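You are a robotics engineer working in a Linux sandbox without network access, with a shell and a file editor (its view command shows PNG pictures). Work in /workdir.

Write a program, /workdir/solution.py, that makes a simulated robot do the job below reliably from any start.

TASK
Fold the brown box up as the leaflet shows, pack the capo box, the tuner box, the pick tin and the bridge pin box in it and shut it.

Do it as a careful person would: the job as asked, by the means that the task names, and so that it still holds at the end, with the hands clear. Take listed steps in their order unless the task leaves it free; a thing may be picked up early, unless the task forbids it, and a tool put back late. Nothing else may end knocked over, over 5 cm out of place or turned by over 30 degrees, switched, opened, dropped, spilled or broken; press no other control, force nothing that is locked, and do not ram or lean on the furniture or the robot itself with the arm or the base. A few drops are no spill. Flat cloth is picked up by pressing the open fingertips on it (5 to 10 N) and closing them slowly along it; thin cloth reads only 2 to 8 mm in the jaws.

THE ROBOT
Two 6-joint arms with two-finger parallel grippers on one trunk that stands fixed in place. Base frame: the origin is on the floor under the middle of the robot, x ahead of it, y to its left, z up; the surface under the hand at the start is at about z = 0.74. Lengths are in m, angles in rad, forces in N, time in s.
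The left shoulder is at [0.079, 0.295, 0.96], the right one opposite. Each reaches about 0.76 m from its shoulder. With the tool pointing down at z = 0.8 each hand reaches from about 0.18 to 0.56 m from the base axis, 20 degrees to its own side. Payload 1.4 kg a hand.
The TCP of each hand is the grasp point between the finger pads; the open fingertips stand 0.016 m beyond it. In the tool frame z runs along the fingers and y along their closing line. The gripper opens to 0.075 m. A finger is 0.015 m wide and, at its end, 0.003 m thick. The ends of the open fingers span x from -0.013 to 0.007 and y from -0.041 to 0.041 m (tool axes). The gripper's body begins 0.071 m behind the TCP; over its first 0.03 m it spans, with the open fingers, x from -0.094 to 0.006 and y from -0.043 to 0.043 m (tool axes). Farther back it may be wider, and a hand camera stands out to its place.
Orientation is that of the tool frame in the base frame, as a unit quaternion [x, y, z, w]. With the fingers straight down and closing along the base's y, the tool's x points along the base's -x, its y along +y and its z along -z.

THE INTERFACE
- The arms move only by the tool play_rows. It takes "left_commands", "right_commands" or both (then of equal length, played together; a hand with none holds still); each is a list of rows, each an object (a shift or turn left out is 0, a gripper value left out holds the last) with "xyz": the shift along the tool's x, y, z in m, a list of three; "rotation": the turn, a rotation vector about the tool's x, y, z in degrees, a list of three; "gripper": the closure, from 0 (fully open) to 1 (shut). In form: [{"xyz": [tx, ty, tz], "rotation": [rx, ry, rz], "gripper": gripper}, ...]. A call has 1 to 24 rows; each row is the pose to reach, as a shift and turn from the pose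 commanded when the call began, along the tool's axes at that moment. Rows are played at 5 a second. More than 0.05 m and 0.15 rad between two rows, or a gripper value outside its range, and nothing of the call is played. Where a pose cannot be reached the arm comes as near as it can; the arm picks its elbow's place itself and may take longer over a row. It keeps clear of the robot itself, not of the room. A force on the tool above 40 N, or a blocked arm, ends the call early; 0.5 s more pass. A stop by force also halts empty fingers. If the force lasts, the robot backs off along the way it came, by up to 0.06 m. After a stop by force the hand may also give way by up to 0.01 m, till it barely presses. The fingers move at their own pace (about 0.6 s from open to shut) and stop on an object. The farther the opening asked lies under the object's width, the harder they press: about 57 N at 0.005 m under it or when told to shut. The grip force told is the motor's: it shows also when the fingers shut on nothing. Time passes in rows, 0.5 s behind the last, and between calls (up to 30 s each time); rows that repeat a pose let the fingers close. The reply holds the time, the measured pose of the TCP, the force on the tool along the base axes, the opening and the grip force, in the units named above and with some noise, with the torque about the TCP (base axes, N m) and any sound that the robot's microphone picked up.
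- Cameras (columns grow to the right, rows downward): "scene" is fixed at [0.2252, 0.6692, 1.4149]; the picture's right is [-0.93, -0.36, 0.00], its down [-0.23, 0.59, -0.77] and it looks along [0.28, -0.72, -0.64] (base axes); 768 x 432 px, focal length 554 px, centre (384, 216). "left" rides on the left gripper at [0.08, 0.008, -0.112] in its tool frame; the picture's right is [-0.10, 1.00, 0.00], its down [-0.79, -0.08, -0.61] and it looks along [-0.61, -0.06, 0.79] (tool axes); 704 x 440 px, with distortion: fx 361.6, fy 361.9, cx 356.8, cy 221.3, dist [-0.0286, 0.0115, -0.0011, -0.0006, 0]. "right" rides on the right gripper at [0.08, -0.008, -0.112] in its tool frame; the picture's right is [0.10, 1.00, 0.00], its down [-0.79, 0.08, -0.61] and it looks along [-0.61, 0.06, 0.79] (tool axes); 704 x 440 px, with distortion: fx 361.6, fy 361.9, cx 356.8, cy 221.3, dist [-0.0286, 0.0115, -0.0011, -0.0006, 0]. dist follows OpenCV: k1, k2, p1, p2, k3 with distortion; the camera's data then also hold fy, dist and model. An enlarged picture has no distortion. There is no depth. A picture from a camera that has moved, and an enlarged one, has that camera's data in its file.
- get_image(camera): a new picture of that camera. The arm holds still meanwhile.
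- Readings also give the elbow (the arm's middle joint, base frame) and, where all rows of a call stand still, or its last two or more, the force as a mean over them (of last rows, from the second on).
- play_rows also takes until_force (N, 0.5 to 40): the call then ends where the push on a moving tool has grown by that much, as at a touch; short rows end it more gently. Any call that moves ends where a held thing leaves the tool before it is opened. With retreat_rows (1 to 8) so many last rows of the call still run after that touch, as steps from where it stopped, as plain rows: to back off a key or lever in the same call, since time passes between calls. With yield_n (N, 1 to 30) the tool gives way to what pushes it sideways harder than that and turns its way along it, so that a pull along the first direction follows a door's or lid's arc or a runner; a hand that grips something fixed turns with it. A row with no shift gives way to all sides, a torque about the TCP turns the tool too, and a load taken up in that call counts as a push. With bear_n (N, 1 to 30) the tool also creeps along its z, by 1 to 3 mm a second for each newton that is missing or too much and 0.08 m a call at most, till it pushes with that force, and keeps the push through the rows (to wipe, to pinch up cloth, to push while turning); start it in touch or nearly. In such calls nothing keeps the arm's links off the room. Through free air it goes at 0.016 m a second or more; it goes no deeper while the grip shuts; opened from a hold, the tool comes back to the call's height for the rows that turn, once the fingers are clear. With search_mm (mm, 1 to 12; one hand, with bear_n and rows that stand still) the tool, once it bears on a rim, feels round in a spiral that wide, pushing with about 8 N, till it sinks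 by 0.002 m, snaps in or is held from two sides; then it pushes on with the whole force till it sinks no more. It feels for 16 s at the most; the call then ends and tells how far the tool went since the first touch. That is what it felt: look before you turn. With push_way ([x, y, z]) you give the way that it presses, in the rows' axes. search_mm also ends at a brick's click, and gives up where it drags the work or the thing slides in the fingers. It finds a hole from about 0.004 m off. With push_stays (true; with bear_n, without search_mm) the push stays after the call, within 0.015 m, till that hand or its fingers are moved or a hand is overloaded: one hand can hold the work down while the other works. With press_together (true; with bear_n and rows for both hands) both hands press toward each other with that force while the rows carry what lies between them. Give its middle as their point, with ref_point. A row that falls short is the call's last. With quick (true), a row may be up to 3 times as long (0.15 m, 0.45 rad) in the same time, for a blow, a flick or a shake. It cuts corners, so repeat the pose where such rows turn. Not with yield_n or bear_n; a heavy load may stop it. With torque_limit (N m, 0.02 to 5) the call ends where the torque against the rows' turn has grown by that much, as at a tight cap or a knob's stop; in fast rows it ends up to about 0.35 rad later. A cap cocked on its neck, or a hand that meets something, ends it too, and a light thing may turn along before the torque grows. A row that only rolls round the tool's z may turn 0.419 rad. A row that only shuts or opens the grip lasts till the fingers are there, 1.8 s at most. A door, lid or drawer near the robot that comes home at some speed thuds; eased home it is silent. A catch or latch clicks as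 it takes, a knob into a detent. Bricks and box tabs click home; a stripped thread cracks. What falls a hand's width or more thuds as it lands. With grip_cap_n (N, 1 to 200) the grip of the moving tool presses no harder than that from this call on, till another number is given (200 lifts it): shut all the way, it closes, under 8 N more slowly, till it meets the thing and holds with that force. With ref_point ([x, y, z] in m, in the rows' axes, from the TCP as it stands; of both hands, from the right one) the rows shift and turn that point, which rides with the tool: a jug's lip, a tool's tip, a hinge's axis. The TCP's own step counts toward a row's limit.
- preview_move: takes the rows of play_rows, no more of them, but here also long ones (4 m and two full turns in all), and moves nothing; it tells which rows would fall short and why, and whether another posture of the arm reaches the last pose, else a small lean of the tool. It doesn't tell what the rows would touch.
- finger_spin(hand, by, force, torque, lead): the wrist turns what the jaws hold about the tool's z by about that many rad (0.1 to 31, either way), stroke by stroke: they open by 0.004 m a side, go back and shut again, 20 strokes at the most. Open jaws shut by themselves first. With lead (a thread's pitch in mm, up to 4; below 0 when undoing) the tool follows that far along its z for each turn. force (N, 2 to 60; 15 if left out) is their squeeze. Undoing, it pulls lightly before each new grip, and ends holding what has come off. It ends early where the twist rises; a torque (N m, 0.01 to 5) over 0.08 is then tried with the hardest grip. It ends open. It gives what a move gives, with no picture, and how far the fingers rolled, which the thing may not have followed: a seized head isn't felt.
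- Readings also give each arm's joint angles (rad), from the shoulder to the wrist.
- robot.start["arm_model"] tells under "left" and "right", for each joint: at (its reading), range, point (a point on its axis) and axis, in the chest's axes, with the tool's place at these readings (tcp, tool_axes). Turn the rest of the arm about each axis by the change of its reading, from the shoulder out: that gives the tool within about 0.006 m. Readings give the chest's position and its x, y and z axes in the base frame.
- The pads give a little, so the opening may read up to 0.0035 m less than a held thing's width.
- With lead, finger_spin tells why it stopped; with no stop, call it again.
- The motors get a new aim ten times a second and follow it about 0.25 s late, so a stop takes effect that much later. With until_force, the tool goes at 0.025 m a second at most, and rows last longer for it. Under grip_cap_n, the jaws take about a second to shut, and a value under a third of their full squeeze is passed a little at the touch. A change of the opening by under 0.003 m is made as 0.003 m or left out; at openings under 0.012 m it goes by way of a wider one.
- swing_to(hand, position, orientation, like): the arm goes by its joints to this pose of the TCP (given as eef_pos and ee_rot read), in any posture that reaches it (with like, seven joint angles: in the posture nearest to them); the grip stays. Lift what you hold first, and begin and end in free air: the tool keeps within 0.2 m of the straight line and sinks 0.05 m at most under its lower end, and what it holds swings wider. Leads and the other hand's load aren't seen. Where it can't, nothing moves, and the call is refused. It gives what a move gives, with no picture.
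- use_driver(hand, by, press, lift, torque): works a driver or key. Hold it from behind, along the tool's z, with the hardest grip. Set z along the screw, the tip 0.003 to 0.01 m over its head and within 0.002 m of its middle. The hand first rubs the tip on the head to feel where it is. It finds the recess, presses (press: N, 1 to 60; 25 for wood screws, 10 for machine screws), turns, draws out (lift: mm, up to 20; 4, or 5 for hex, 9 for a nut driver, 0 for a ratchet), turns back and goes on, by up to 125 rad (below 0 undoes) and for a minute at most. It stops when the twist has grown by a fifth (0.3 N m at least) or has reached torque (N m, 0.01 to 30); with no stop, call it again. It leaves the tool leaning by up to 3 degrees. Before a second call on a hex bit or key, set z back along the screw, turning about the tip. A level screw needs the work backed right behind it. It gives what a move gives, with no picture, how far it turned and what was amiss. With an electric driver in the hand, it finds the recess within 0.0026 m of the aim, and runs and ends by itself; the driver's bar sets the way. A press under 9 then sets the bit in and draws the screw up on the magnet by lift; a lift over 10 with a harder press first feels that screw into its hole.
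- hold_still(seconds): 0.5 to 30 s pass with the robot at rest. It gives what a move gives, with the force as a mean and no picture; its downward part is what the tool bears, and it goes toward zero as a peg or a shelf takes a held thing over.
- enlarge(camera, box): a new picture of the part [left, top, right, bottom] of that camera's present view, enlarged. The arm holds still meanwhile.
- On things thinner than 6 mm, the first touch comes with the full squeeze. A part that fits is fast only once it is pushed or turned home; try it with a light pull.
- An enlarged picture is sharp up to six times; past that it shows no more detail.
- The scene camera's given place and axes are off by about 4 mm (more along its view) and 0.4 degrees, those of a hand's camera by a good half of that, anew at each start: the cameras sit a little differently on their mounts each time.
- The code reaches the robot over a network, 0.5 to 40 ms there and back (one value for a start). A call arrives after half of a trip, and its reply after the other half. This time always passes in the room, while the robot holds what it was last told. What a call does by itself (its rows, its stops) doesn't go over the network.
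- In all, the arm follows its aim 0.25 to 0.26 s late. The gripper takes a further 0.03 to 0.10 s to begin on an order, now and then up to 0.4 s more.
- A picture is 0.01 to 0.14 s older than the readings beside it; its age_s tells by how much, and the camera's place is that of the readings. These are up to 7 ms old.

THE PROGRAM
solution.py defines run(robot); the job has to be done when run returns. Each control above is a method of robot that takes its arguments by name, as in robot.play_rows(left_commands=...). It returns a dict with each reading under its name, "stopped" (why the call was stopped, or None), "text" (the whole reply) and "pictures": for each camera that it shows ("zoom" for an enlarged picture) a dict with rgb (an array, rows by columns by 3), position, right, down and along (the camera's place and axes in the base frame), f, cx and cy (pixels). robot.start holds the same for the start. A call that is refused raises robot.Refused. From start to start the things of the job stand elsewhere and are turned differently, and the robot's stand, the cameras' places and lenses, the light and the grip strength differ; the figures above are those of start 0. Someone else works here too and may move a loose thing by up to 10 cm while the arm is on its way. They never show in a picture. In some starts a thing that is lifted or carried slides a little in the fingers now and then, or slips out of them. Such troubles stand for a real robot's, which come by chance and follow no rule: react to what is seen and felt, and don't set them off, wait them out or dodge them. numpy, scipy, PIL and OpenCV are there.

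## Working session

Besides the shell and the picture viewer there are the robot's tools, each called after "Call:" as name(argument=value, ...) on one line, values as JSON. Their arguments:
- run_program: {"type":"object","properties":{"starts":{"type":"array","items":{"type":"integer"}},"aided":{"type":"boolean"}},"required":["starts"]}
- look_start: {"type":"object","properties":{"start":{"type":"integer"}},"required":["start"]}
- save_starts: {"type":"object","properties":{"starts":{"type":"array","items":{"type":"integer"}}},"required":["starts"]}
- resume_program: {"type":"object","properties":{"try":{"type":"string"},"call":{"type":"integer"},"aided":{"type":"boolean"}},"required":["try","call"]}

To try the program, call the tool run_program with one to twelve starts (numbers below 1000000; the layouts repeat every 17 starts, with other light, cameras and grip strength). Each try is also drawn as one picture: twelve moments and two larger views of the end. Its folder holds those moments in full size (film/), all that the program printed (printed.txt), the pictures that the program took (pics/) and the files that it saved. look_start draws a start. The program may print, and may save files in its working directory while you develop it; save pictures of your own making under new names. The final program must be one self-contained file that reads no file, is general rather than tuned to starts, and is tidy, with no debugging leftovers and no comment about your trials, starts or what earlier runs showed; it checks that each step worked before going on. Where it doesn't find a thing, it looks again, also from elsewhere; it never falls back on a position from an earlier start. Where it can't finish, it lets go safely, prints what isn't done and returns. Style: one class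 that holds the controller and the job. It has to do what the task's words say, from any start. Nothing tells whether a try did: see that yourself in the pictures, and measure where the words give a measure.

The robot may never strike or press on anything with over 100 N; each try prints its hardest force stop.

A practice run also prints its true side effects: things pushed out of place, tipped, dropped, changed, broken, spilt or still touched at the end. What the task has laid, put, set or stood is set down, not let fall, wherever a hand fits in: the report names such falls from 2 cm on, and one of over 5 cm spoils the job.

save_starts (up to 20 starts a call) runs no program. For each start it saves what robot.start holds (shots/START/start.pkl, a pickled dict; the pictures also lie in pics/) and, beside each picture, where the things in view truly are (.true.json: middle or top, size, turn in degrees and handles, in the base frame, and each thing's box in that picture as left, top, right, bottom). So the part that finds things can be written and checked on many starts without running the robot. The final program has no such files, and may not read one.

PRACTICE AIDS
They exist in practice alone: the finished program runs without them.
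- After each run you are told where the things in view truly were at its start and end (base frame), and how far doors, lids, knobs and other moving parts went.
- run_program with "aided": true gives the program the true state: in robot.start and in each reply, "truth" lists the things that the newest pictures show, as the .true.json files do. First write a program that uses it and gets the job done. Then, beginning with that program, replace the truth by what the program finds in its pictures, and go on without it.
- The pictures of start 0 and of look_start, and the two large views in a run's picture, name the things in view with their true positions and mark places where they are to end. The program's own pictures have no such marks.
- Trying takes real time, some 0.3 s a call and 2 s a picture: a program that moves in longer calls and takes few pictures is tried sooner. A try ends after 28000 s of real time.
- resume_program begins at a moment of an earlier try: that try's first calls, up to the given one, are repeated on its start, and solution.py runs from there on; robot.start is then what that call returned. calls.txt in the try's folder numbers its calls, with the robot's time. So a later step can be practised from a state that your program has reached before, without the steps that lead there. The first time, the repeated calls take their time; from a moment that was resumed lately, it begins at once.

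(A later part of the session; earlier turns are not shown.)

```bash
cd /workdir; sed -n 1,370p fin/3class.py
```

```text
class BoxPacker:
    def __init__(self, robot):
        self.robot, self.last = robot, robot.start
        self.command = {s: links(s, self.joints(s))[-1] for s in HAND}
        self.mount = {s: inv(self.command[s]) @ camera_pose(self.last["pictures"][HAND[s]]) for s in HAND}
        self.errors = {s: np.zeros(15) for s in HAND}  # of the joints (6), the camera's mount (6) and the shoulder's place (3)
        self.goal, self.push = dict(self.command), {s: np.zeros(6) for s in HAND}
        self.gap = {s: self.opening(s) for s in HAND}
        self.box, self.folds, self.seen, self.worked = lying(0.4, 0, 0), dict.fromkeys(CREASES, 0.0), np.zeros(len(CREASES)), ()
        self.clicks, self.lifted = 0, {}  # lifted: where a hand can set down what it carries
        self.stages = ["tray_steps", "lid_steps", "packing_steps", "shutting_steps"]
        self.views, self.things, self.table_edge = [], {}, 0
        self.tries, self.runs = [], []  # the steps that were begun, and those that ran through

    # ------------------------------------------------------------------------------------- the arms
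    def joints(self, s):
        return np.delete(np.array(self.last[HAND[s] + "_joint angles"]), 2)

    def opening(self, s):
        return 1000 * self.last[HAND[s] + "_finger_gap"]

    def lag(self, s):
        return joints_for(s, self.command[s])[0] - self.joints(s)

    def posture(self, s):
        """The joint angles with their flex and play."""
        return self.joints(s) + FLEX * torques(s, self.joints(s))[0] - PLAY * np.tanh(self.lag(s) / 0.003)

    def tool(self, s):
        """Where the tool truly is."""
        return corrected(s, self.posture(s), self.errors[s])

    def motors(self, s, t):
        """The joint readings at which the tool truly has this pose, and their margin."""
        q, margin = joints_for(s, pose(-self.errors[s][12:]) @ t)
        return q - self.errors[s][:6] - FLEX * torques(s, q)[0], margin

    def placed(self, s, t):
        return self.box @ mirrored(s, t)

    def local(self, s, t):
        return mirrored(s, inv(self.box) @ t)

    def here(self, s):
        return self.local(s, self.goal[s])

    def miss(self, s):
        """How far (mm, box frame) the fingertips lie off their goal."""
        return 1000 * (carry(self.local(s, self.tool(s)), TIP) - carry(self.here(s), TIP))

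    def call(self, control, **arguments):
        try:
            reply = getattr(self.robot, control)(**arguments)
        except self.robot.Refused as refusal:
            raise RuntimeError(refusal)
        self.last = {**self.last, **reply}
        self.clicks += reply["text"].partition("heard")[2].count("click")
        return reply

    def rows(self, s, commands):
        steps = [between(self.command[s], t) for t in commands]
        return [{"xyz": step[:3].tolist(), "rotation": np.degrees(step[3:]).tolist()} for step in steps]

    def play(self, rows, gaps):
        """Plays poses and openings. Card may slide out of the jaws; any other stop is trouble."""
        while any(rows.values()):
            rows, gaps = self.in_short_rows(rows, gaps)
            commands = {s: self.rows(s, rows[s][:24]) for s in rows}
            for s in gaps:
                for row, gap in zip(commands[s], gaps[s]):
                    row["gripper"] = float(np.clip(1 - gap / OPEN, 0, 1))
            reply, played = self.call("play_rows", **{HAND[s] + "_commands": commands[s] for s in rows}), 24
            self.command.update({s: rows[s][:24][-1] for s in rows})
            if reply["stopped"] or "short by" in reply["text"]:
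                self.command = {s: links(s, self.joints(s))[-1] for s in HAND}
                if self.lifted or "left the tool" not in (reply["stopped"] or ""):
                    raise RuntimeError(reply["stopped"] or "a pose was out of reach")
                played, count = int(reply["stopped"].split()[3]) - 1, len(next(iter(rows.values())))
                rows = {s: rows.get(s) or [self.aim(s, self.goal[s], self.push[s])] * count for s in HAND}
                gaps = {s: gaps.get(s) or [self.gap[s]] * count for s in HAND}
            rows, gaps = ({s: values[played:] for s, values in table.items()} for table in (rows, gaps))

    def in_short_rows(self, rows, gaps):
        """Halves the steps that are too long for one row."""
        k = 0
        while k < len(next(iter(rows.values()))):
            before = {s: rows[s][k - 1] if k else self.command[s] for s in rows}
            if max(max(np.linalg.norm(between(before[s], rows[s][k]).reshape(2, 3), axis=1) / (0.048, 0.147)) for s in rows) < 1:
                k += 1
                continue
            for s in rows:
                rows[s].insert(k, blend(before[s], rows[s][k], 0.5))
            for values in gaps.values():
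                values.insert(k, values[max(k - 1, 0)])
        return rows, gaps

    def aim(self, s, t, push, lead=0):
        """The command that brings the soft arm to a pose and makes it push there; lead gets moving joints over their friction."""
        q = self.motors(s, t)[0]
        weight, load = torques(s, q, push)
        if push.any():
            load *= STRAIN / max(STRAIN, np.linalg.norm(between(links(s, q)[-1], links(s, q + load / GAIN)[-1])[:3]))
        return within(s, q + load / GAIN + SAG[0] + SAG[1] * weight + lead * (0.9 * (STICK[0] + STICK[1] * abs(weight)) + PLAY))

    def move(self, s, mine, others=(), step=15, swing=0.09, rest=0):
        """Leads this hand and the other through way points (box frame), by at most step (mm) and swing (rad) a row."""
        paths = {hand: list(path) for hand, path in ((s, mine), (-s, others)) if len(path)}
        legs, states = max(map(len, paths.values())), {}
        for hand, path in paths.items():
            states[hand] = [(self.goal[hand], self.push[hand], self.gap[hand])]
            for point in path + [to()] * (legs - len(path)):
                goal, push, gap = point if isinstance(point, tuple) else to(point)
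                if push is not None:
                    push = (np.r_[push, 0, 0, 0][:6] * (1, hand, 1, hand, 1, hand)).reshape(2, 3) @ self.box[:3, :3].T
                new = (None if goal is None else self.placed(hand, goal), None if push is None else push.ravel(), gap)
                states[hand].append(tuple(old if value is None else value for old, value in zip(states[hand][-1], new)))
        counts = np.ones(legs)
        for hand, path in states.items():
            for k, (a, b) in enumerate(zip(path, path[1:])):
                shift, angle = np.linalg.norm(between(a[0], b[0]).reshape(2, 3), axis=1)
                elbows = [max(0.55, self.motors(hand, state[0])[0][2]) for state in (a, b)]  # a stretched arm must go slowly
                counts[k] = max(counts[k], 1000 * shift / step, angle / swing, np.linalg.norm(a[1] - b[1]) / 2, abs(a[2] - b[2]) / 25,
                                np.ptp(elbows) / np.interp(min(elbows), (0.6, 1.2), (0.05, 0.25)))
        rows, gaps = {}, {}
        for hand, path in states.items():
            rows[hand], openings, before, lead = [], [], self.joints(hand), np.zeros(6)
            for a, b, count in zip(path, path[1:], np.ceil(counts - 1e-6)):
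                for share in np.arange(1, count + 1) / count:
                    goal, push = blend(a[0], b[0], share), a[1] + share * (b[1] - a[1])
                    q = self.motors(hand, goal)[0]
                    moving = abs(q - before) > 0.0015
                    lead, before = np.where(moving, np.sign(q - before), lead / 2), np.where(moving, q, before)
                    rows[hand].append(self.aim(hand, goal, push, lead))
                    openings.append(a[2] + share * (b[2] - a[2]))
            rows[hand] += [self.aim(hand, goal, push, 0.6 * lead)] * rest
            if any(state[2] != self.gap[hand] for state in path):
                gaps[hand] = openings + openings[-1:] * rest
            self.goal[hand], self.push[hand], self.gap[hand] = path[-1]
        self.play(rows, gaps)

    def way(self, s, t, count=0):
        """Poses (box frame) by which a hand gets to another one, turning all its joints evenly."""
        start, end = (joints_for(s, goal)[0] for goal in (self.goal[s], self.placed(s, t)))
        return [self.local(s, links(s, q)[-1]) for q in np.linspace(start, end, 1 + (count or 1 + int(max(abs(end - start)) / 0.4)))[1:]]

    def travel(self, s, mine, others=None):
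        """Goes through free air to a way point for this hand and one for the other."""
        points = {hand: point if isinstance(point, tuple) else to(point) for hand, point in ((s, mine), (-s, others)) if point is not None}
        self.move(s, *([to(t, SLACK, gap) for t in self.way(hand, goal, 4 * (len(points) - 1))] for hand, (goal, _, gap) in points.items()),
                  step=35, swing=0.14, rest=1)

    def reaches(self, s, path):
        """Whether the robot would lead a hand through these poses, with a little room to spare toward its body."""
        commands = [self.aim(s, moved(self.placed(s, t), u=-10, z=-10), np.zeros(6)) for t in self.way(s, path[0]) + path[1:]]
        return "short by" not in self.call("preview_move", **{HAND[s] + "_commands": self.rows(s, commands)})["text"]

    def swing(self, s, t):
        """Sends an arm by its joints to a pose (box frame), whatever it was told before."""
        command = self.aim(s, self.placed(s, t), np.zeros(6))
        self.call("swing_to", hand=HAND[s], position=command[:3, 3].tolist(), orientation=Rotation.from_matrix(command[:3, :3]).as_quat().tolist(),
                  like=np.insert(joints_for(s, command)[0], 2, 0).tolist())
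        self.command[s], self.goal[s], self.push[s] = command, self.placed(s, t), np.zeros(6)

    def settle(self, *hands):
        """Coaxes free hands to within a millimetre of their goals."""
        for _ in range(5):
            rows = {}
            for s in hands:
                if np.linalg.norm(carry(self.tool(s), TIP) - carry(self.goal[s], TIP)) > 0.001:
                    off, weight = self.motors(s, self.goal[s])[0] - self.motors(s, self.tool(s))[0], torques(s, self.joints(s))[0]
                    edge = np.sign(off) * (SAG[0] + SAG[1] * weight) + 0.85 * (STICK[0] + STICK[1] * abs(weight))
                    lead = np.sign(off) * np.maximum(edge, np.sign(off) * self.lag(s))
                    rows[s] = [within(s, self.joints(s) + np.where(abs(off) > 0.001, off + lead, self.lag(s)))]
            self.play(rows, {})

    def grip(self, s, what=None, thickness=0, force=200):
        """Shuts the jaws with at most that force, and makes sure that they hold something that thick (mm)."""
        self.call("play_rows", grip_cap_n=force, **{HAND[s] + "_commands": [{"gripper": 1.0}] * 2})
        self.gap[s] = 0
        if what:
            self.holds(s, what, thickness)

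    def holds(self, s, what, thickness):
        if not max(1, thickness - 4.5) < self.opening(s) < thickness + 4:
            raise RuntimeError(f"the {what} is not in the {HAND[s]} hand")

    def let_go(self):
        """Slackens both hands; each then sets down what it carries, opens, and draws back, or else sideways, out of the work."""
        lifted, self.lifted = self.lifted, {}
        for s in HAND:
            self.goal[s], self.push[s], self.gap[s] = self.tool(s), np.zeros(6), self.opening(s)
        with suppress(RuntimeError):
            self.move(1, [to(), to()], [to(), to()])
        stuck = sorted(HAND, key=lambda hand: (hand in lifted, -self.goal[hand][2, 3]))
        for s in stuck * 2:
            if s not in stuck:
                continue
            with suppress(RuntimeError):
                if s in lifted and self.opening(s) > 1:
                    place = lifted.pop(s)
                    self.move(s, [moved(place, z=1000 * max(0, (self.here(s) - place)[2, 3])), place], rest=1)
            self.goal[s] = self.tool(s)
            back = drawn_back(self.here(s), 55)
            if carry(self.placed(s, back), hand_points(self.gap[s] + 24))[:, 0].min() < BODY:
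                back = moved(self.here(s), v=90, z=5) if self.here(s)[1, 3] < 0.09 else moved(self.here(s), z=55)
            with suppress(RuntimeError):
                self.move(s, [to(gap=min(OPEN, self.gap[s] + 24)), to(), to(), back, moved(back, v=20, z=40)])
                self.travel(s, self.lookout(s))
                stuck.remove(s)
        for s in HAND:
            with suppress(RuntimeError):
                self.swing(s, self.lookout(s))

    # ---------------------------------------------------------------------------------- the cameras
    def view(self, s):
        """A new picture of a hand's camera (0: the scene's), with the arms blanked out."""
        name = HAND.get(s, "scene")
        picture = self.call("get_image", camera=name)["pictures"][name]
        view = view_of(picture, self.tool(s) @ nudged(self.mount[s], self.errors[s][6:12]) if s else camera_pose(picture))
        for hand in HAND:
            tool = self.tool(hand)
            for (a, b), radius in zip(*shell(hand, joints_for(hand, tool)[0], self.opening(hand))):
                for point in np.linspace(a, b, 12):
                    depth = carry(inv(view["pose"]), point)[2]
                    if depth > 1.5 * radius + 0.01:
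                        spot = np.clip(pixels(view, point), -4000, 4000).astype(int).tolist()
                        cv2.circle(view["free"], spot, int(view["focal"][0] * radius / depth) + 3, 0, -1)
            for finger in (1, -1):
                points = carry(tool, finger_points(self.opening(hand), (finger,)))
                if carry(inv(view["pose"]), points)[:, 2].min() > 0.02:
                    fill(view["free"], hull(pixels(view, points)), 0)
        for kind in ("card", "bare", "other"):
            view[kind] *= view["free"]
        return view

    def calibrate(self):
        """Learns each arm's joint errors and camera mount from views of the flat blank and from touches on it."""
        self.box, parked = lying(0, 0, 0), at((220, 430, 220), lean(10, 10, 20))
        for s in HAND:
            self.swing(s, parked)
        self.travel(1, *[to(viewing((420, 20, 15), lean(18, 10, 60), 420), gap=0)] * 2)
        x, y, yaw, _ = max((find_blank(self.view(s)) for s in HAND), key=lambda match: match[3])
        self.travel(-1, parked)
        flat, spread = panel_frames(np.eye(4), {}), np.repeat([0.05, 0.002, 0.005, 0.006], [6, 3, 3, 3])
        blank, sights, touches, numbers = np.array([x, y, yaw]), [], [], np.zeros(33)

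        def meaning(numbers):
            return lying(*blank + numbers[:3] * (0.05, 0.05, 5)), dict(zip(HAND, numbers[3:].reshape(2, -1) * spread))

        def errors(numbers):
            box, arms = meaning(numbers)
            return np.concatenate([weight @ between(box @ seen, corrected(s, q, arms[s]) @ nudged(self.mount[s], arms[s][6:12]))
                                   for s, q, seen, weight in sights]
                                  + [[(carry(corrected(s, q, arms[s]), finger_points(0))[:, 2].min() - TOUCH) / 0.0006 for s, q in touches], numbers])
        for s in HAND:
            todo = list(CALIBRATION)
            for u, v, *leaning in todo:
                self.travel(s, to(viewing((420 + u, 500 * s * y + v, 0), lean(*leaning), 300), gap=0))
                view = self.view(s)
                guess = inv(lying(*find_blank(view)[:3])) @ view["pose"]
                scale = np.repeat([0.03, 0.08], 3)
                step, sureness, (found, sought) = fitted(lambda n: ([{**view, "pose": nudged(guess, n)}], flat), np.zeros(6), scale, (24, 16, 8, 4, 2))
                if found.sum() > max(60, 0.7 * sought.sum()):
                    doubt = np.linalg.inv(sureness) * np.outer(scale, scale) + np.diag(np.repeat([0.0006, 0.002], 3) ** 2)
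                    sights.append((s, self.posture(s), nudged(guess, step), np.linalg.inv(np.linalg.cholesky(doubt))))
                    numbers = least_squares(errors, numbers, loss="soft_l1", f_scale=2).x
                    self.errors = meaning(numbers)[1]
                elif len(todo) < 14:
                    todo.append((u, v, *leaning))
            self.travel(s, parked)
        good = np.linalg.norm(errors(numbers)[:-33].reshape(-1, 6), axis=1) < 7
        if any(sum(ok for ok, sight in zip(good, sights) if sight[0] == s) < 6 for s in HAND):
            raise RuntimeError("the views of the blank do not agree")
        self.box = meaning(numbers)[0]
        for axes in (lean(45, 12), lean(20, 5, 90)):
            spot = at((400 - 1000 * self.box[0, 3], 76, 0), axes)
            self.travel(1, *[to(moved(spot, z=50), gap=0)] * 2)
            self.move(1, *[[moved(spot, z=15), to(spot, (0, 0, -3))]] * 2, step=10, rest=2)
            touches += [(s, self.posture(s)) for s in HAND]
            self.move(1, *[[to(moved(spot, z=15), SLACK), moved(spot, z=50)]] * 2, step=20)
        self.box, self.errors = meaning(least_squares(errors, numbers, loss="soft_l1", f_scale=2).x)
        # The views hardly tell how far ahead it all lies; on that the motors' readings are taken at their word.
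        ahead = np.mean([links(s, self.joints(s))[-1][0, 3] - self.tool(s)[0, 3] for s in HAND]) - 0.002
        for s in HAND:
            self.errors[s][12] += ahead
            self.goal[s] = self.tool(s)
        self.box[0, 3] += ahead
        self.table_edge = self.box[0, 3] - 0.165

    def lookout(self, s, side=22, far=380):
        """A pose from which a hand sees the whole box."""
        middle = 1000 * carry(self.box, (0.03, 0, 0)) * (1, s, 0)
        return self.local(s, lying(0, 0, 0) @ mirrored(s, viewing((np.clip(middle[0], 370, 480), middle[1] + 20, 15), lean(side, 10, 60), far)))

    def look(self):
        """Finds the box and the angles of its creases anew, starting from what they should be and from what they were."""
        for side, far in ((22, 380), (10, 420), (32, 420)):
            self.travel(1, *(to(self.lookout(s, side, far), gap=0) for s in HAND))
            views = [self.view(s) for s in HAND]
            belief = np.r_[place_of(self.box), [self.folds[crease] for crease in CREASES]]
            lost = far > 380
            loose = np.array([int(name in self.worked or lost and (not self.clicks or name in "back lid wing tuck")) for name, _ in CREASES])

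            former = np.where(loose, self.seen, belief[3:])

            def frames(numbers):
                return panel_frames(lying(*numbers[:3]), dict(zip(CREASES, numbers[3:])))

            def score(numbers):
                return covered(views, frames(numbers)) - 0.5 * min(abs(numbers - belief)[3:].sum(), 70 + abs(numbers[3:] - former).sum())
            places = belief[:3] + np.mgrid[-3:4, -3:4, -3:4].reshape(3, -1).T * (0.04, 0.04, 20) if lost else [belief[:3]]
            rough = max(places, key=lambda place: score(np.r_[place, belief[3:]]))
            rough = searched(lambda place: score(np.r_[place, belief[3:]]), rough, (0.015, 0.015, 5), [[]] * 3)
            rough = max((searched(score, np.r_[rough, folds], np.r_[0.005, 0.005, 2, 6 * loose], [[]] * 3 + [[0, 20, 45, 70, 90] * k for k in loose])
                         for folds in (belief[3:], former)), key=score)
            numbers, _, (found, sought) = fitted(
                lambda n: ([{**view, "pose": nudged(view["pose"], step)} for view, step in zip(views, n[-12:].reshape(2, 6))], frames(n)),
                np.r_[rough, np.zeros(12)], np.r_[0.005, 0.005, 2, 2 + 3 * loose, np.tile(np.repeat([0.001, 0.003], 3), 2)], (6, 4, 3, 2))
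            if found.sum() > max(80, 0.7 * sought.sum()):
                box = lying(*numbers[:3])
                if max(abs(numbers[:3] - belief[:3]) / (0.015, 0.015, 8)) > 1:  # the box was shoved, so things may have missed it
                    self.things = {}
                self.things.update({name: (box @ inv(self.box) @ place, size) for name, (place, size) in self.things.items() if self.packed(name)})
                self.box, self.seen, self.views = box, numbers[3:-12], views
                self.folds = dict(zip(CREASES, self.seen))
                return
        raise RuntimeError("the box is not to be seen")

    def expect(self, s=0, **folds):
        """Notes the angles at which creases should now stand."""
        self.folds.update({(name, s if (name, s) in CREASES else 0): angle for name, angle in folds.items()})

    def fold(self, name, s=0):
        return self.folds[name, s]

    def lid_folds(self, **others):
        return {"back": self.fold("back"), "lid": self.fold("lid"), **others}

    # -------------------------------------------------------------------------------------- folding
    def under_body(self):
        """How far (mm) the flat blank's front end reaches in under the robot's body."""
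        return 1000 * (BODY - carry(self.box, [(-0.165, v, 0) for v in (-0.08, 0.08)])[:, 0].min())

    def slide_blank(self, mm):
        """Drags the flat blank away from the robot, under a fingertip of each hand; it follows them about half the way."""
        spot = moved(on_floor(4, 60), u=350 - 1000 * self.box[0, 3])
        self.travel(1, *[to(moved(spot, z=60), gap=0)] * 2)
        self.move(1, *[[moved(spot, z=10), to(spot, (0, 0, -4))]] * 2, rest=1)
        self.box = moved(self.box, u=2 * mm)
        self.move(1, *[[to(spot, (3, 0, -4))]] * 2, step=10, rest=2)
        self.move(1, *[[to(moved(spot, z=6), SLACK), moved(spot, z=50)]] * 2)
        self.box = moved(self.box, u=-mm)

    def tip_blank(self, s):
        """Pins the far side wall down and tips the blank up by its near edge: that creases the far side and lifts the near one."""
        def pin(z):
            return at((-20, 102, z), lean(33, 0, 90), CORNER)

        def tipping(tilt):
            squeeze, lift = np.interp(tilt, (0, 15), (4.5, 9)), np.interp(tilt, (0, 20), (0, 1.8))
            return to(on_blank_edge(tilt), rot("x", tilt) @ (0, -squeeze, lift))
        if self.fold("side", -s) > 55:
            self.take_side(-s, to(on_blank_edge(0, 8, 70), gap=OPEN), 0)
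            self.move(-s, [side_grip(0, 9)], swing=0.04)
            return
        self.travel(s, to(on_blank_edge(0, 8, 70), gap=OPEN), to(pin(70), gap=OPEN))
        if self.fold("side", -s) > 10:
            self.move(-s, [pin(15), pin(3), to(push=(0, 0, -22))], step=10)
```

```bash
cd /workdir; sed -n 370,680p fin/3class.py
```

```text
            self.move(-s, [pin(15), pin(3), to(push=(0, 0, -22))], step=10)
            return
        self.move(s, [on_blank_edge(0, 7, 15)], [pin(15)], rest=1)
        self.settle(1, -1)
        self.move(s, [on_blank_edge(0, 4), to(push=(0, 0, -4))], [pin(3), to(push=(0, 0, -22))], step=6)
        self.move(s, [to(on_blank_edge(0), (0, -4.5, -4))], step=2, rest=1)
        self.move(s, [tipping(tilt) for tilt in (0.5, 2, 5, *range(9, 46, 4), 39, 33, 27, 21)])
        self.move(s, [to(on_blank_edge(19), SLACK), on_blank_edge(19, 25)])
        self.expect(-s, side=18)

    def fold_side(self, s):
        """Folds a side wall well past upright, so that it springs back to upright; works where along it the arms reach best."""
        middle = self.box
        self.box = middle @ pose((np.clip(0.39 - middle[0, 3], -0.04, 0.045), 0, 0))
        try:
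            self.turn_side(s)
        finally:
            self.box = middle

    def turn_side(self, s):
        def under(v, z):
            return at((0, v, z), lean(52, 12), TIP + (0, 0.013, 0))
        hold, start = [on_floor(4), to(push=(0, 0, -20))], max(34, self.fold("side", s))
        if self.fold("side", s) < (20 if self.again() else 9):
            self.tip_blank(s)
            self.move(s, [to(under(150, 50), gap=24), under(140, 12), under(116, 10)], swing=0.14)
            self.move(-s, [to(None, SLACK, max(40, self.gap[-s])), to(), moved(self.here(-s), z=50), to(on_floor(56), gap=0), *hold])
        else:
            self.travel(s, to(under(150, 80), gap=24), to(on_floor(80), gap=0))
            low = 4.5 + min(15, max(0, self.fold("side", s) - 15) / 4)
            self.move(s, [under(137, 16), under(137, low + 2)], [on_floor(13), *hold], step=20)
            self.move(s, [under(137, low)])
            self.settle(s)
            self.move(s, [under(128, low + 0.5), under(120, low + 3)], step=5)
        angles = (*np.arange(start, 95, 8), 98, 109, 120, 131, 142, 150, 157)
        self.move(s, [on_side(angle, np.interp(angle, (90, 130, 142, 157), (5, 7, 11, 23))) for angle in angles], rest=2)
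        for force in (27, 30):
            if carry(self.tool(s), TIP)[2] > TABLE + 0.0145:
                self.move(s, [on_side(157, force)], rest=2)
        self.move(s, [on_side(angle, max(0, angle - 90) / 10) for angle in (130, 115, 100, 88)] + [moved(on_side(85, 0)[0], v=15, z=30)])
        self.move(s, [moved(self.here(s), z=30)], [to(push=SLACK), on_floor(75, 40)], step=25)
        self.expect(s, side=88, **{ear: -30 for ear in ("fear", "bear") if self.fold(ear, s) < 30})

    def fold_ears(self, s):
        """Turns both ears of a side wall in, well past square, and stands the wall up again."""
        ears = [name for name in ("fear", "bear") if self.fold(name, s) < 68]
        starts = {name: min(self.fold(name, s), 40) - 18 for name in ears}
        self.travel(s, on_ear(ears[0], starts[ears[0]], 0, 10, 55) if ears else beside_wall(70, 0, 10, 55), to(on_floor(80), gap=0))
        self.move(-s, [on_floor(13), on_floor(4), to(push=(0, 0, -12))], step=25)
        for name, start in starts.items():
            self.move(s, [on_ear(name, start, 0, 10, 45), on_ear(name, start, 0, 8)], step=30, swing=0.14)
            self.move(s, [on_ear(name, angle, np.interp(angle, (-30, 20, 60, 160), (0.5, 1.5, 1.2, 1.3)))
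                          for angle in np.linspace(start + 20, 160, 10)], swing=0.14, rest=1)
            self.move(s, [on_ear(name, angle) for angle in (120, 95, 70)] + [on_ear(name, 65, up=45)], step=30, swing=0.14)
            self.expect(s, **{name: 85})
        self.move(s, [beside_wall(70, 0, 10, 40), beside_wall(70, 0, 8), beside_wall(92, 3)], step=25, swing=0.14, rest=1)
        self.move(s, [beside_wall(80, 0, 5), beside_wall(80, 0, 5, 55)], [to(), to(push=SLACK), on_floor(75, 40)], step=25)
        self.expect(s, side=87)

    def take_side(self, s, other=None, u=40):
        """Takes the box by a side wall, while the other hand goes to a way point."""
        self.travel(s, to(drawn_back(side_grip(u), 65), gap=30 if self.clicks else 40), other)
        self.move(s, [side_grip(u)], step=25)
        self.grip(s, "side wall", 2.8)

    def arch(self, s):
        """Lifts the box by a side wall, so that the other hand gets at the flat front end; creases the back wall against the table."""
        def arched(pitch, back=0):
            """The floor with its front raised and the back wall folded, drawn nearer, while the tuck's end rests on the table."""
            hinge, nearer = np.array([69, 0, HALF]) / 1000, 2 * pitch + (1000 * self.box[0, 3] - ahead) * min(1, pitch / 32)
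            return moved(pose(hinge, rot("y", pitch)) @ pose(-hinge), u=-nearer, z=207 * np.sin(np.radians(pitch - back)))
        for ahead in (382, 392, 402, 412):
            waiting = moved(drawn_back(arched(32) @ inner_grip(), 10), v=75)
            if self.reaches(-s, [waiting, *(arched(*angles) @ inner_grip() for angles in ((32, 0), (41, 32), (48, 48)))]):
                break
        self.take_side(s, to(waiting, gap=68))
        self.box[0, 3] = max(self.box[0, 3], ROLLING)
        self.lifted = {s: self.here(s)}
        self.move(s, [arched(pitch) @ side_grip(tilt=sag) for pitch, sag in ((10, 10), (20, 17), (32, 22))], step=20, rest=1)
        self.holds(s, "side wall", 2.8)
        self.move(-s, [drawn_back(arched(32) @ inner_grip(), mm) for mm in (10, 0)], step=30, swing=0.14)
        self.grip(-s, "inner wall", 2.8)
        arch = [arched(34, 14), arched(41, 32), arched(48, 48)]
        self.move(-s, [to(t @ inner_grip(), (1, 0, 1.5)) for t in arch], [to(t @ side_grip(), (-1, 0, -4)) for t in arch], step=12, rest=1)
        lower = [(arched(pitch, pitch), top, inner) for pitch, top, inner in ((38, 11, 13), (25, 12, 35), (12, 13, 57), (0, 13, 72))]
        self.move(-s, [to(t @ inner_grip(0, top, inner), (0, 0, -2, 0, 0.3)) for t, top, inner in lower],
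                  [to(t @ side_grip(), SLACK) for t, _, _ in lower], step=12)
        self.lifted = {}

    def crease_ends(self, s):
        """This hand holds a side wall; the other takes the inner wall by its faces, and creases it and the front wall."""
        front, top, inner = (self.fold(name) for name in ("front", "top", "inner"))
        if front + top + inner < 35:
            self.arch(s)
            self.expect(back=13)
        else:
            standing = inner_grip(front, top, max(inner, 65 - front - top))
            self.take_side(s, to(drawn_back(standing, 50), gap=44))
            self.move(-s, [standing], step=20)
            self.grip(-s, "inner wall", 2.8)
        self.move(-s, [to(inner_grip(0, 12, inner), (0, 0, -8, 0, 0.2)) for inner in (80, 92, 108)], [to(push=(0, 0, -12))], rest=1)
        self.move(-s, [to(inner_grip(0, 6, 72), (0, 0, -2, 0, 0.05))]
                  + [to(inner_grip(front, 3, 61 - front / 7), 4.5 * inward("front", {"front": front})) for front in (5, 15, 30, 45, 58, 70)], rest=1)
        end = inner_grip(33, 2, 58)
        self.move(-s, [to(end, SLACK), to(gap=40), to(), drawn_back(end, 50)])
        self.move(s, [to(push=SLACK), to(gap=40), to(), drawn_back(side_grip(), 65)], [moved(self.here(-s), v=30, z=30)], step=20)
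        self.expect(front=25, inner=59)

    def roll_front(self, s):
        """Raises the front wall and rolls the inner wall down over the ears; a wall that is curled already is taken from above."""
        start, curled = max(27, self.fold("front") + 5), self.fold("top") + self.fold("inner") > 88
        below = (jaws((-50, 60), 27, 70) if curled else raising(start, 0, 8))[0]
        self.take_side(-s, to(moved(below, u=max(0, 1000 * (ROLLING - self.box[0, 3])) - 10, z=80), gap=0))
        self.box[0, 3] = max(self.box[0, 3], ROLLING)
        self.move(-s, [side_grip()])
        self.grip(s)
        if curled:
            self.move(s, [to(gap=70), moved(below, u=-5, z=25), below], [to(push=(0, -1, -12))], step=20)
            self.move(s, [jaws((-10, 65), 27, 70, (2, 0, 0))], step=10, rest=1)
            self.move(s, [jaws((-37, 57), 27, 38, (2, 0, 0))], step=10, rest=3)
        else:
            self.move(s, [moved(below, u=-10, z=12), below], step=20)
            steps = [(front, 1 + front / 17) for front in np.linspace(start + 2, 88, 5)]
            self.move(s, [raising(front, force) for front, force in steps], [to(push=(-force / 2, -1, -12)) for _, force in steps], rest=1)
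            self.move(s, [raising(75, 1), raising(50), raising(40), rolling(45, 1, 57, 25, 12, clear=12)], [to(push=(0, -1, -12))], step=20)
        for step in ((52, 1, 60, 25, 12, (1, 0, 0)), (70, 2, 72, 25, 12, (2, 0, -1)), (86, 4, 88, 22, 6, (1.5, 0, -3)),
                     (89, 8, 108, 20, 1, (1, 0, -4)), (90, 12, 125, 18, 0, (2, 0, -4)), (90, 25, 135, 12, -1, (3, 0, -4, 0, 0.05)),
                     (90, 60, 118, 4, -2, (3, 0, -3, 0, 0.08))):
            if step[0] > 88 or not curled:
                self.move(s, [rolling(*step)], rest=1)
        self.grip(s, "front wall", 10)
        self.move(-s, [to(push=SLACK), to(gap=40), to(), drawn_back(side_grip(), 65)], [to(push=(0, 0, -5))], step=20)
        self.press_tabs(s)

    def latch(self, s):
        """Takes the rolled front wall between the jaws again, to press its tabs home."""
        self.travel(s, jaws((-25, 80), 0, 65), on_top(90, v=90))
        self.move(s, [jaws((-25, 18), 0, 65), jaws((-52, 16), -3, 24)], rest=1)
        self.press_tabs(s)

    def press_tabs(self, s):
        """The other hand presses on the wall's top, while this one squeezes the inner wall's foot over the slots."""
        self.box = self.box @ pose((np.clip(carry(self.local(s, self.tool(s)), TIP)[0] + 0.0657, -0.006, 0.006), 0, 0))
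        self.move(-s, [on_top(80), on_top(60)], [jaws((-59.5, 15), -3, 12.5)], step=25, swing=0.14)
        self.settle(-s)
        self.move(-s, [on_top(52, 4), on_top(49, 26)], rest=1)
        for force in (10, 20, 35, 60):
            self.grip(s, force=force)
            self.move(-s, [to()], rest=2)
            if not self.clicks:
                self.move(s, [to(gap=15.5)], rest=3)
            if self.clicks:
                break
        self.move(s, [jaws((-45, 18), 0, 30), jaws((-25, 22), 0, 60)], [on_top(49, 8)], rest=1)
        self.move(s, [moved(jaws((-25, 80), 0, 60)[0], v=30)], [on_top(50), on_top(90, v=80)], step=20)
        self.expect(**dict(front=89, top=82, inner=97) if self.clicks else dict(front=54, top=40, inner=75))

    def take_front(self, s, other=None):
        """Holds the box down by its front wall, while the other hand goes to a way point."""
        self.travel(s, to(moved(front_grip(), z=60), gap=40), other)
        self.move(s, [front_grip()], step=20)
        self.grip(s, "front wall", 9.6, force=12)
        self.move(s, [to(push=(0, 0, -8))])

    def leave_front(self, s, others=()):
        self.move(s, [to(push=SLACK), to(gap=40), to(), to(), moved(front_grip(), z=60)], others, step=20)

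    def station(self):
        """A free place nearby that suits the steps to come, with the front crease still on the table; and how much better it is."""
        now, (low, high) = place_of(self.box), np.array(STATIONS[self.clicks > 0])
        points = np.vstack([carry(frame, points + 0.008 * ways)[::3] for frame, (points, ways) in zip(panel_frames(np.eye(4), self.folds), RIMS)])
        points = points[(points[:, 2] < 0.022) & (points[:, 0] > -0.075)]

        def merit(place):
            overhang = self.table_edge + (0.08 if self.clicks else 0.13) - place[0]
            return -((np.maximum(low - place, 0) * (2000, 300, 3) + np.maximum(place - high, 0) * (700, 300, 3)).sum()
                     + abs(place - now) @ (30, 30, 0.2) + 5000 * max(0, overhang)
                     + 3 * cluttered(self.views, carry(lying(*place), points)).sum())
        best = searched(merit, now, (0.015, 0.015, 4), ([], [], [0]))
        return lying(*best), merit(best) - merit(now)

    def shift(self, s):
        """Carries the box by a side wall, just off the table, to its station."""
        goal = self.station()[0]
        self.take_side(s, u=0)
        self.move(s, [moved(side_grip(0), z=8)])
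        self.box = goal
        self.move(s, [moved(side_grip(0), z=8), side_grip(0)], step=12, swing=0.06, rest=1)
        self.move(s, [to(gap=30), to(), drawn_back(side_grip(0), 65)], step=20)

    def raise_lid(self, s):
        """Raises the back wall by the lid's wing, then creases the lid."""
        def clamp(back, lid, push, off=0):
            return to(lid_grip("lid", {"back": back, "lid": lid}, (188, 66), off=off), push)
        back, lid = self.fold("back"), max(0, self.fold("lid"))
        outside = moved(under_lid(back, lid)[0], v=40)
        self.take_front(-s, to(moved(outside, z=60), gap=32))
        self.move(s, [outside], step=25)
        self.move(s, [under_lid(back, lid)], step=12, rest=1)
        self.move(s, [under_lid(angle, lid, 1.5) for angle in np.linspace(back + 7, 88 - lid, 6)], swing=0.14, rest=1)
        self.move(s, [clamp(86 - lid, lid, None, 13), clamp(88 - lid, lid, (-1.5, 0, 0))])
        self.grip(s, "lid", 2.8)
        self.move(s, [clamp(89, 6, (-2.5, 0, 0))], rest=1)
        self.move(s, [clamp(*folds, (-1, 0, -1, 0, -0.1)) for folds in ((80, 25), (65, 50), (52, 72), (45, 94))], rest=1)
        self.move(s, [clamp(44, 48, SLACK), to(gap=40), to(), moved(clamp(44, 48, SLACK)[0], v=80)])
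        self.leave_front(-s)
        self.expect(back=43, lid=47)

    def fold_wing(self, s):
        """The other hand clamps the lid; this one turns the wing in by its faces, then sweeps and pinches it flat."""
        def wing(angle, v=104, off=0):
            return lid_grip("wing", {**upright, "wing": angle}, (188, v), 42 if off else 60, off)

        def fork(v, depth, gap, force=0):
            return to(wing(0, v, depth - gap / 2), (0, -force, 0), gap)
        spots, side, most = (((188, 140), (188, 66)), 42, 118) if self.fold("wing", -s) < 30 else (((252, 88), (221, 57)), 38, 113)
        start, upright = self.fold("wing", s), self.lid_folds(lid=max(self.fold("lid"), 90 - self.fold("back")))
        clamp = lid_grip("lid", upright, spots[1], side)
        ready, near = (pose(lid_grip("lid", self.lid_folds(), spot, side)[:3, 3], clamp[:3, :3]) for spot in spots)
        self.travel(s, to(wing(min(start, 50), 145), gap=40), to(ready, gap=30))
        self.move(-s, [near], step=20)
        self.settle(-s)
        self.grip(-s, "lid", 2.8)
        self.move(-s, [clamp])
        if start < 45:
            self.move(s, [wing(start)], step=25)
            self.grip(s, "wing", 2.8)
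            self.move(s, [wing(angle) for angle in np.linspace(start, most, 6)[1:]], swing=0.14, rest=1)
            self.move(s, [wing(95), wing(68), to(gap=24), wing(68, 138)], step=20, swing=0.14)
        self.move(s, [wing(35, 145), fork(128, 20, 32), to(), fork(108, 20, 32)], step=20, swing=0.14)
        self.settle(s)
        for *where, force in ((87, 20, 32, 4), (74, 20, 29, 8), (60, 20, 23, 9), (52, 18, 20, 6), (52, 13.1, 14.5, 1)):
            self.move(s, [fork(*where, force)], [to(push=(0, -force, 0))], step=12, rest=1)
        self.move(s, [to(wing(0, 56, 21), SLACK, 60), to(), wing(0, 125, 21)], [to(push=SLACK)], rest=1)
        self.move(-s, [near, to(gap=30), to(), ready])
        self.expect(s, wing=92)

    def fold_tuck(self, s):
        """Turns the tuck in by its faces, with the lid leaned back and under a light pull."""
        def tuck(back, lid, angle):
            return lid_grip("tuck", {"back": back, "lid": lid, "tuck": angle}, (256, 48), 62)
        back, lid, start = self.fold("back"), self.fold("lid"), self.fold("tuck")
        self.take_front(-s, to(drawn_back(tuck(back, lid, start), 45), gap=40))
        self.move(s, [tuck(back, lid, start)], step=25)
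        self.grip(s, "tuck", 2.8)
        steps = ((0, 0, 20, 0), (1, 10, 50, 1.5), (2, 18, 80, 2.5), (2, 24, 112, 3))
        steps = [(tuck(back - b, lid - l, angle), pull) for b, l, angle, pull in steps if angle > start]
        self.move(s, [to(t, (0.3 * pull, 0, pull, 0, -0.2)) for t, pull in steps], [to(push=(-pull, 0, -8)) for _, pull in steps], swing=0.14, rest=1)
        end = tuck(back, lid - 2, 60)
        self.move(s, [to(tuck(back - 1, lid - 12, 85), (0, 0, 1.5)), to(end, SLACK), to(gap=24), drawn_back(end, 45)],
                  [to(push=(-1, 0, -8)), to(push=(0, 0, -8))], step=20, swing=0.14)
        self.leave_front(-s, [moved(self.here(s), v=30)])
        self.expect(tuck=50)

    def square_front(self, s):
        """Presses the rolled front wall's top down square, now that no hand needs to hold it any more."""
        self.travel(s, on_top(90, v=8))
        self.move(s, [on_top(60, v=8)], step=25)
        self.settle(s)
        self.move(s, [on_top(52, 4, 8), on_top(49, 26, 8), to(push=(9, -4, -30))], rest=2)
        self.move(s, [on_top(50, v=8), on_top(90, v=8)])

    def shut(self, s):
        """This hand brings back wall and lid over; the other stops the box, guides the tuck in and presses the lid down."""
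        back, lid = self.fold("back"), self.fold("lid")
        stop, first = against("front", {"front": 90}, (-104, -28), lean(22, 35, 90)), behind_lid(back, lid, 24, 8)
        self.travel(s, to(moved(first, u=-5, v=100, z=10), gap=24), to(moved(stop, u=-20, z=60), gap=0))
        self.move(s, [first], [moved(stop, u=-8), stop], step=20)
        self.settle(-s)
        back = min(back, 43)  # the wings clear the ears only if the back wall rises before the lid comes over
        self.move(s, [to(behind_lid(back + rise, lid, gap), gap=gap) for rise, lid, gap in ((5, 45, 42), (12, 50, 57), (20, 55, OPEN))], rest=1)
        for back, lid, force, down in [(angle, 48, 2, 1) for angle in (45, 60, 75) if angle > back + 23] + [(90, 44, 5, 1), (90, 66, 5, 2.5)]:
            self.move(s, [to(straddling(back, lid), (-force, 0, -down))], [to(push=(force, 0, 0))], rest=1)
        self.move(s, [to(push=(-1.5, 0, -2.5))], [to(push=SLACK), moved(stop, u=-27, z=15), shoehorn(-104, 66)], swing=0.14)
        self.settle(-s)
        self.guide_tuck(s)
        self.move(-s, [on_lid(74, 8), on_lid(82), to(on_lid(89), (0, 0, -1))], [to(), to(push=SLACK), moved(self.here(s), z=20)], rest=2)
        if self.miss(-s)[2] > 1:
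            self.move(-s, [to(push=(0, 0, -4))], rest=2)
        self.move(-s, [to(push=SLACK), on_lid(90, 50)], [moved(self.here(s), v=30, z=50)])
        self.expect(back=89, lid=91, tuck=88)

    def press_lid(self, s):
        """Presses a lid home that still stands ajar."""
        self.travel(s, on_lid(76, 30))
        self.move(s, [on_lid(78), to(on_lid(90), (0, 0, -8))], rest=2)
        self.move(s, [to(push=SLACK), on_lid(90, 50)])
        self.expect(back=89, lid=91)

    def guide_tuck(self, s):
        """This hand lowers the lid while the other keeps the tuck turned in; each pushes harder by what it falls short."""
        steps = [(-86, 67, 1.5, 66, 3), (-72, 66, 3, 66, 4), (-62, 64, 4, 66, 5), (-55, 62, 4, 69, 6), (-55, 57, 4, 75, 7)] + [(-56, 53, 4, 81, 7)] * 5
        extra = np.zeros((2, 3))
        for u, z, force, lid, down in steps:
            guiding, lowering = extra + ((force, 0, 0), (-force, 0, -down))
            self.move(-s, [to(shoehorn(u, z), guiding)], [to(straddling(90, lid), lowering)], swing=0.14, rest=1)
            extra = np.clip(extra - np.array([self.miss(-s), self.miss(s)]) * (0.2, 0, 0.2), -8, 8)
            if lid - self.miss(s)[2] > 79:
                break
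        self.move(-s, [to(moved(self.here(-s), u=-12, z=5), SLACK), moved(self.here(-s), u=-35, z=15), moved(self.here(-s), u=-35, z=50)],
                  [to(push=(-1.5, 0, -4.5))], step=20)

    # -------------------------------------------------------------------------------------- packing
    def survey(self, s, x, y, side):
        """A picture of the table round a spot, from the hand's own side."""
        bearing, reach = np.degrees(np.arctan2(s * y - 0.3, x - 0.06)), np.hypot(x - 0.06, s * y - 0.3)
        axes = rot("z", bearing) @ lean(side, np.interp(reach, (0.25, 0.4, 0.65), (-10, 8, 35)), 90)
        self.travel(s, to(self.local(s, lying(0, 0, 0) @ mirrored(s, viewing((1000 * x, 1000 * s * y, 0), axes, 380))), gap=OPEN), self.lookout(-s, 36))
        return self.view(s)

    def find(self, name):
```

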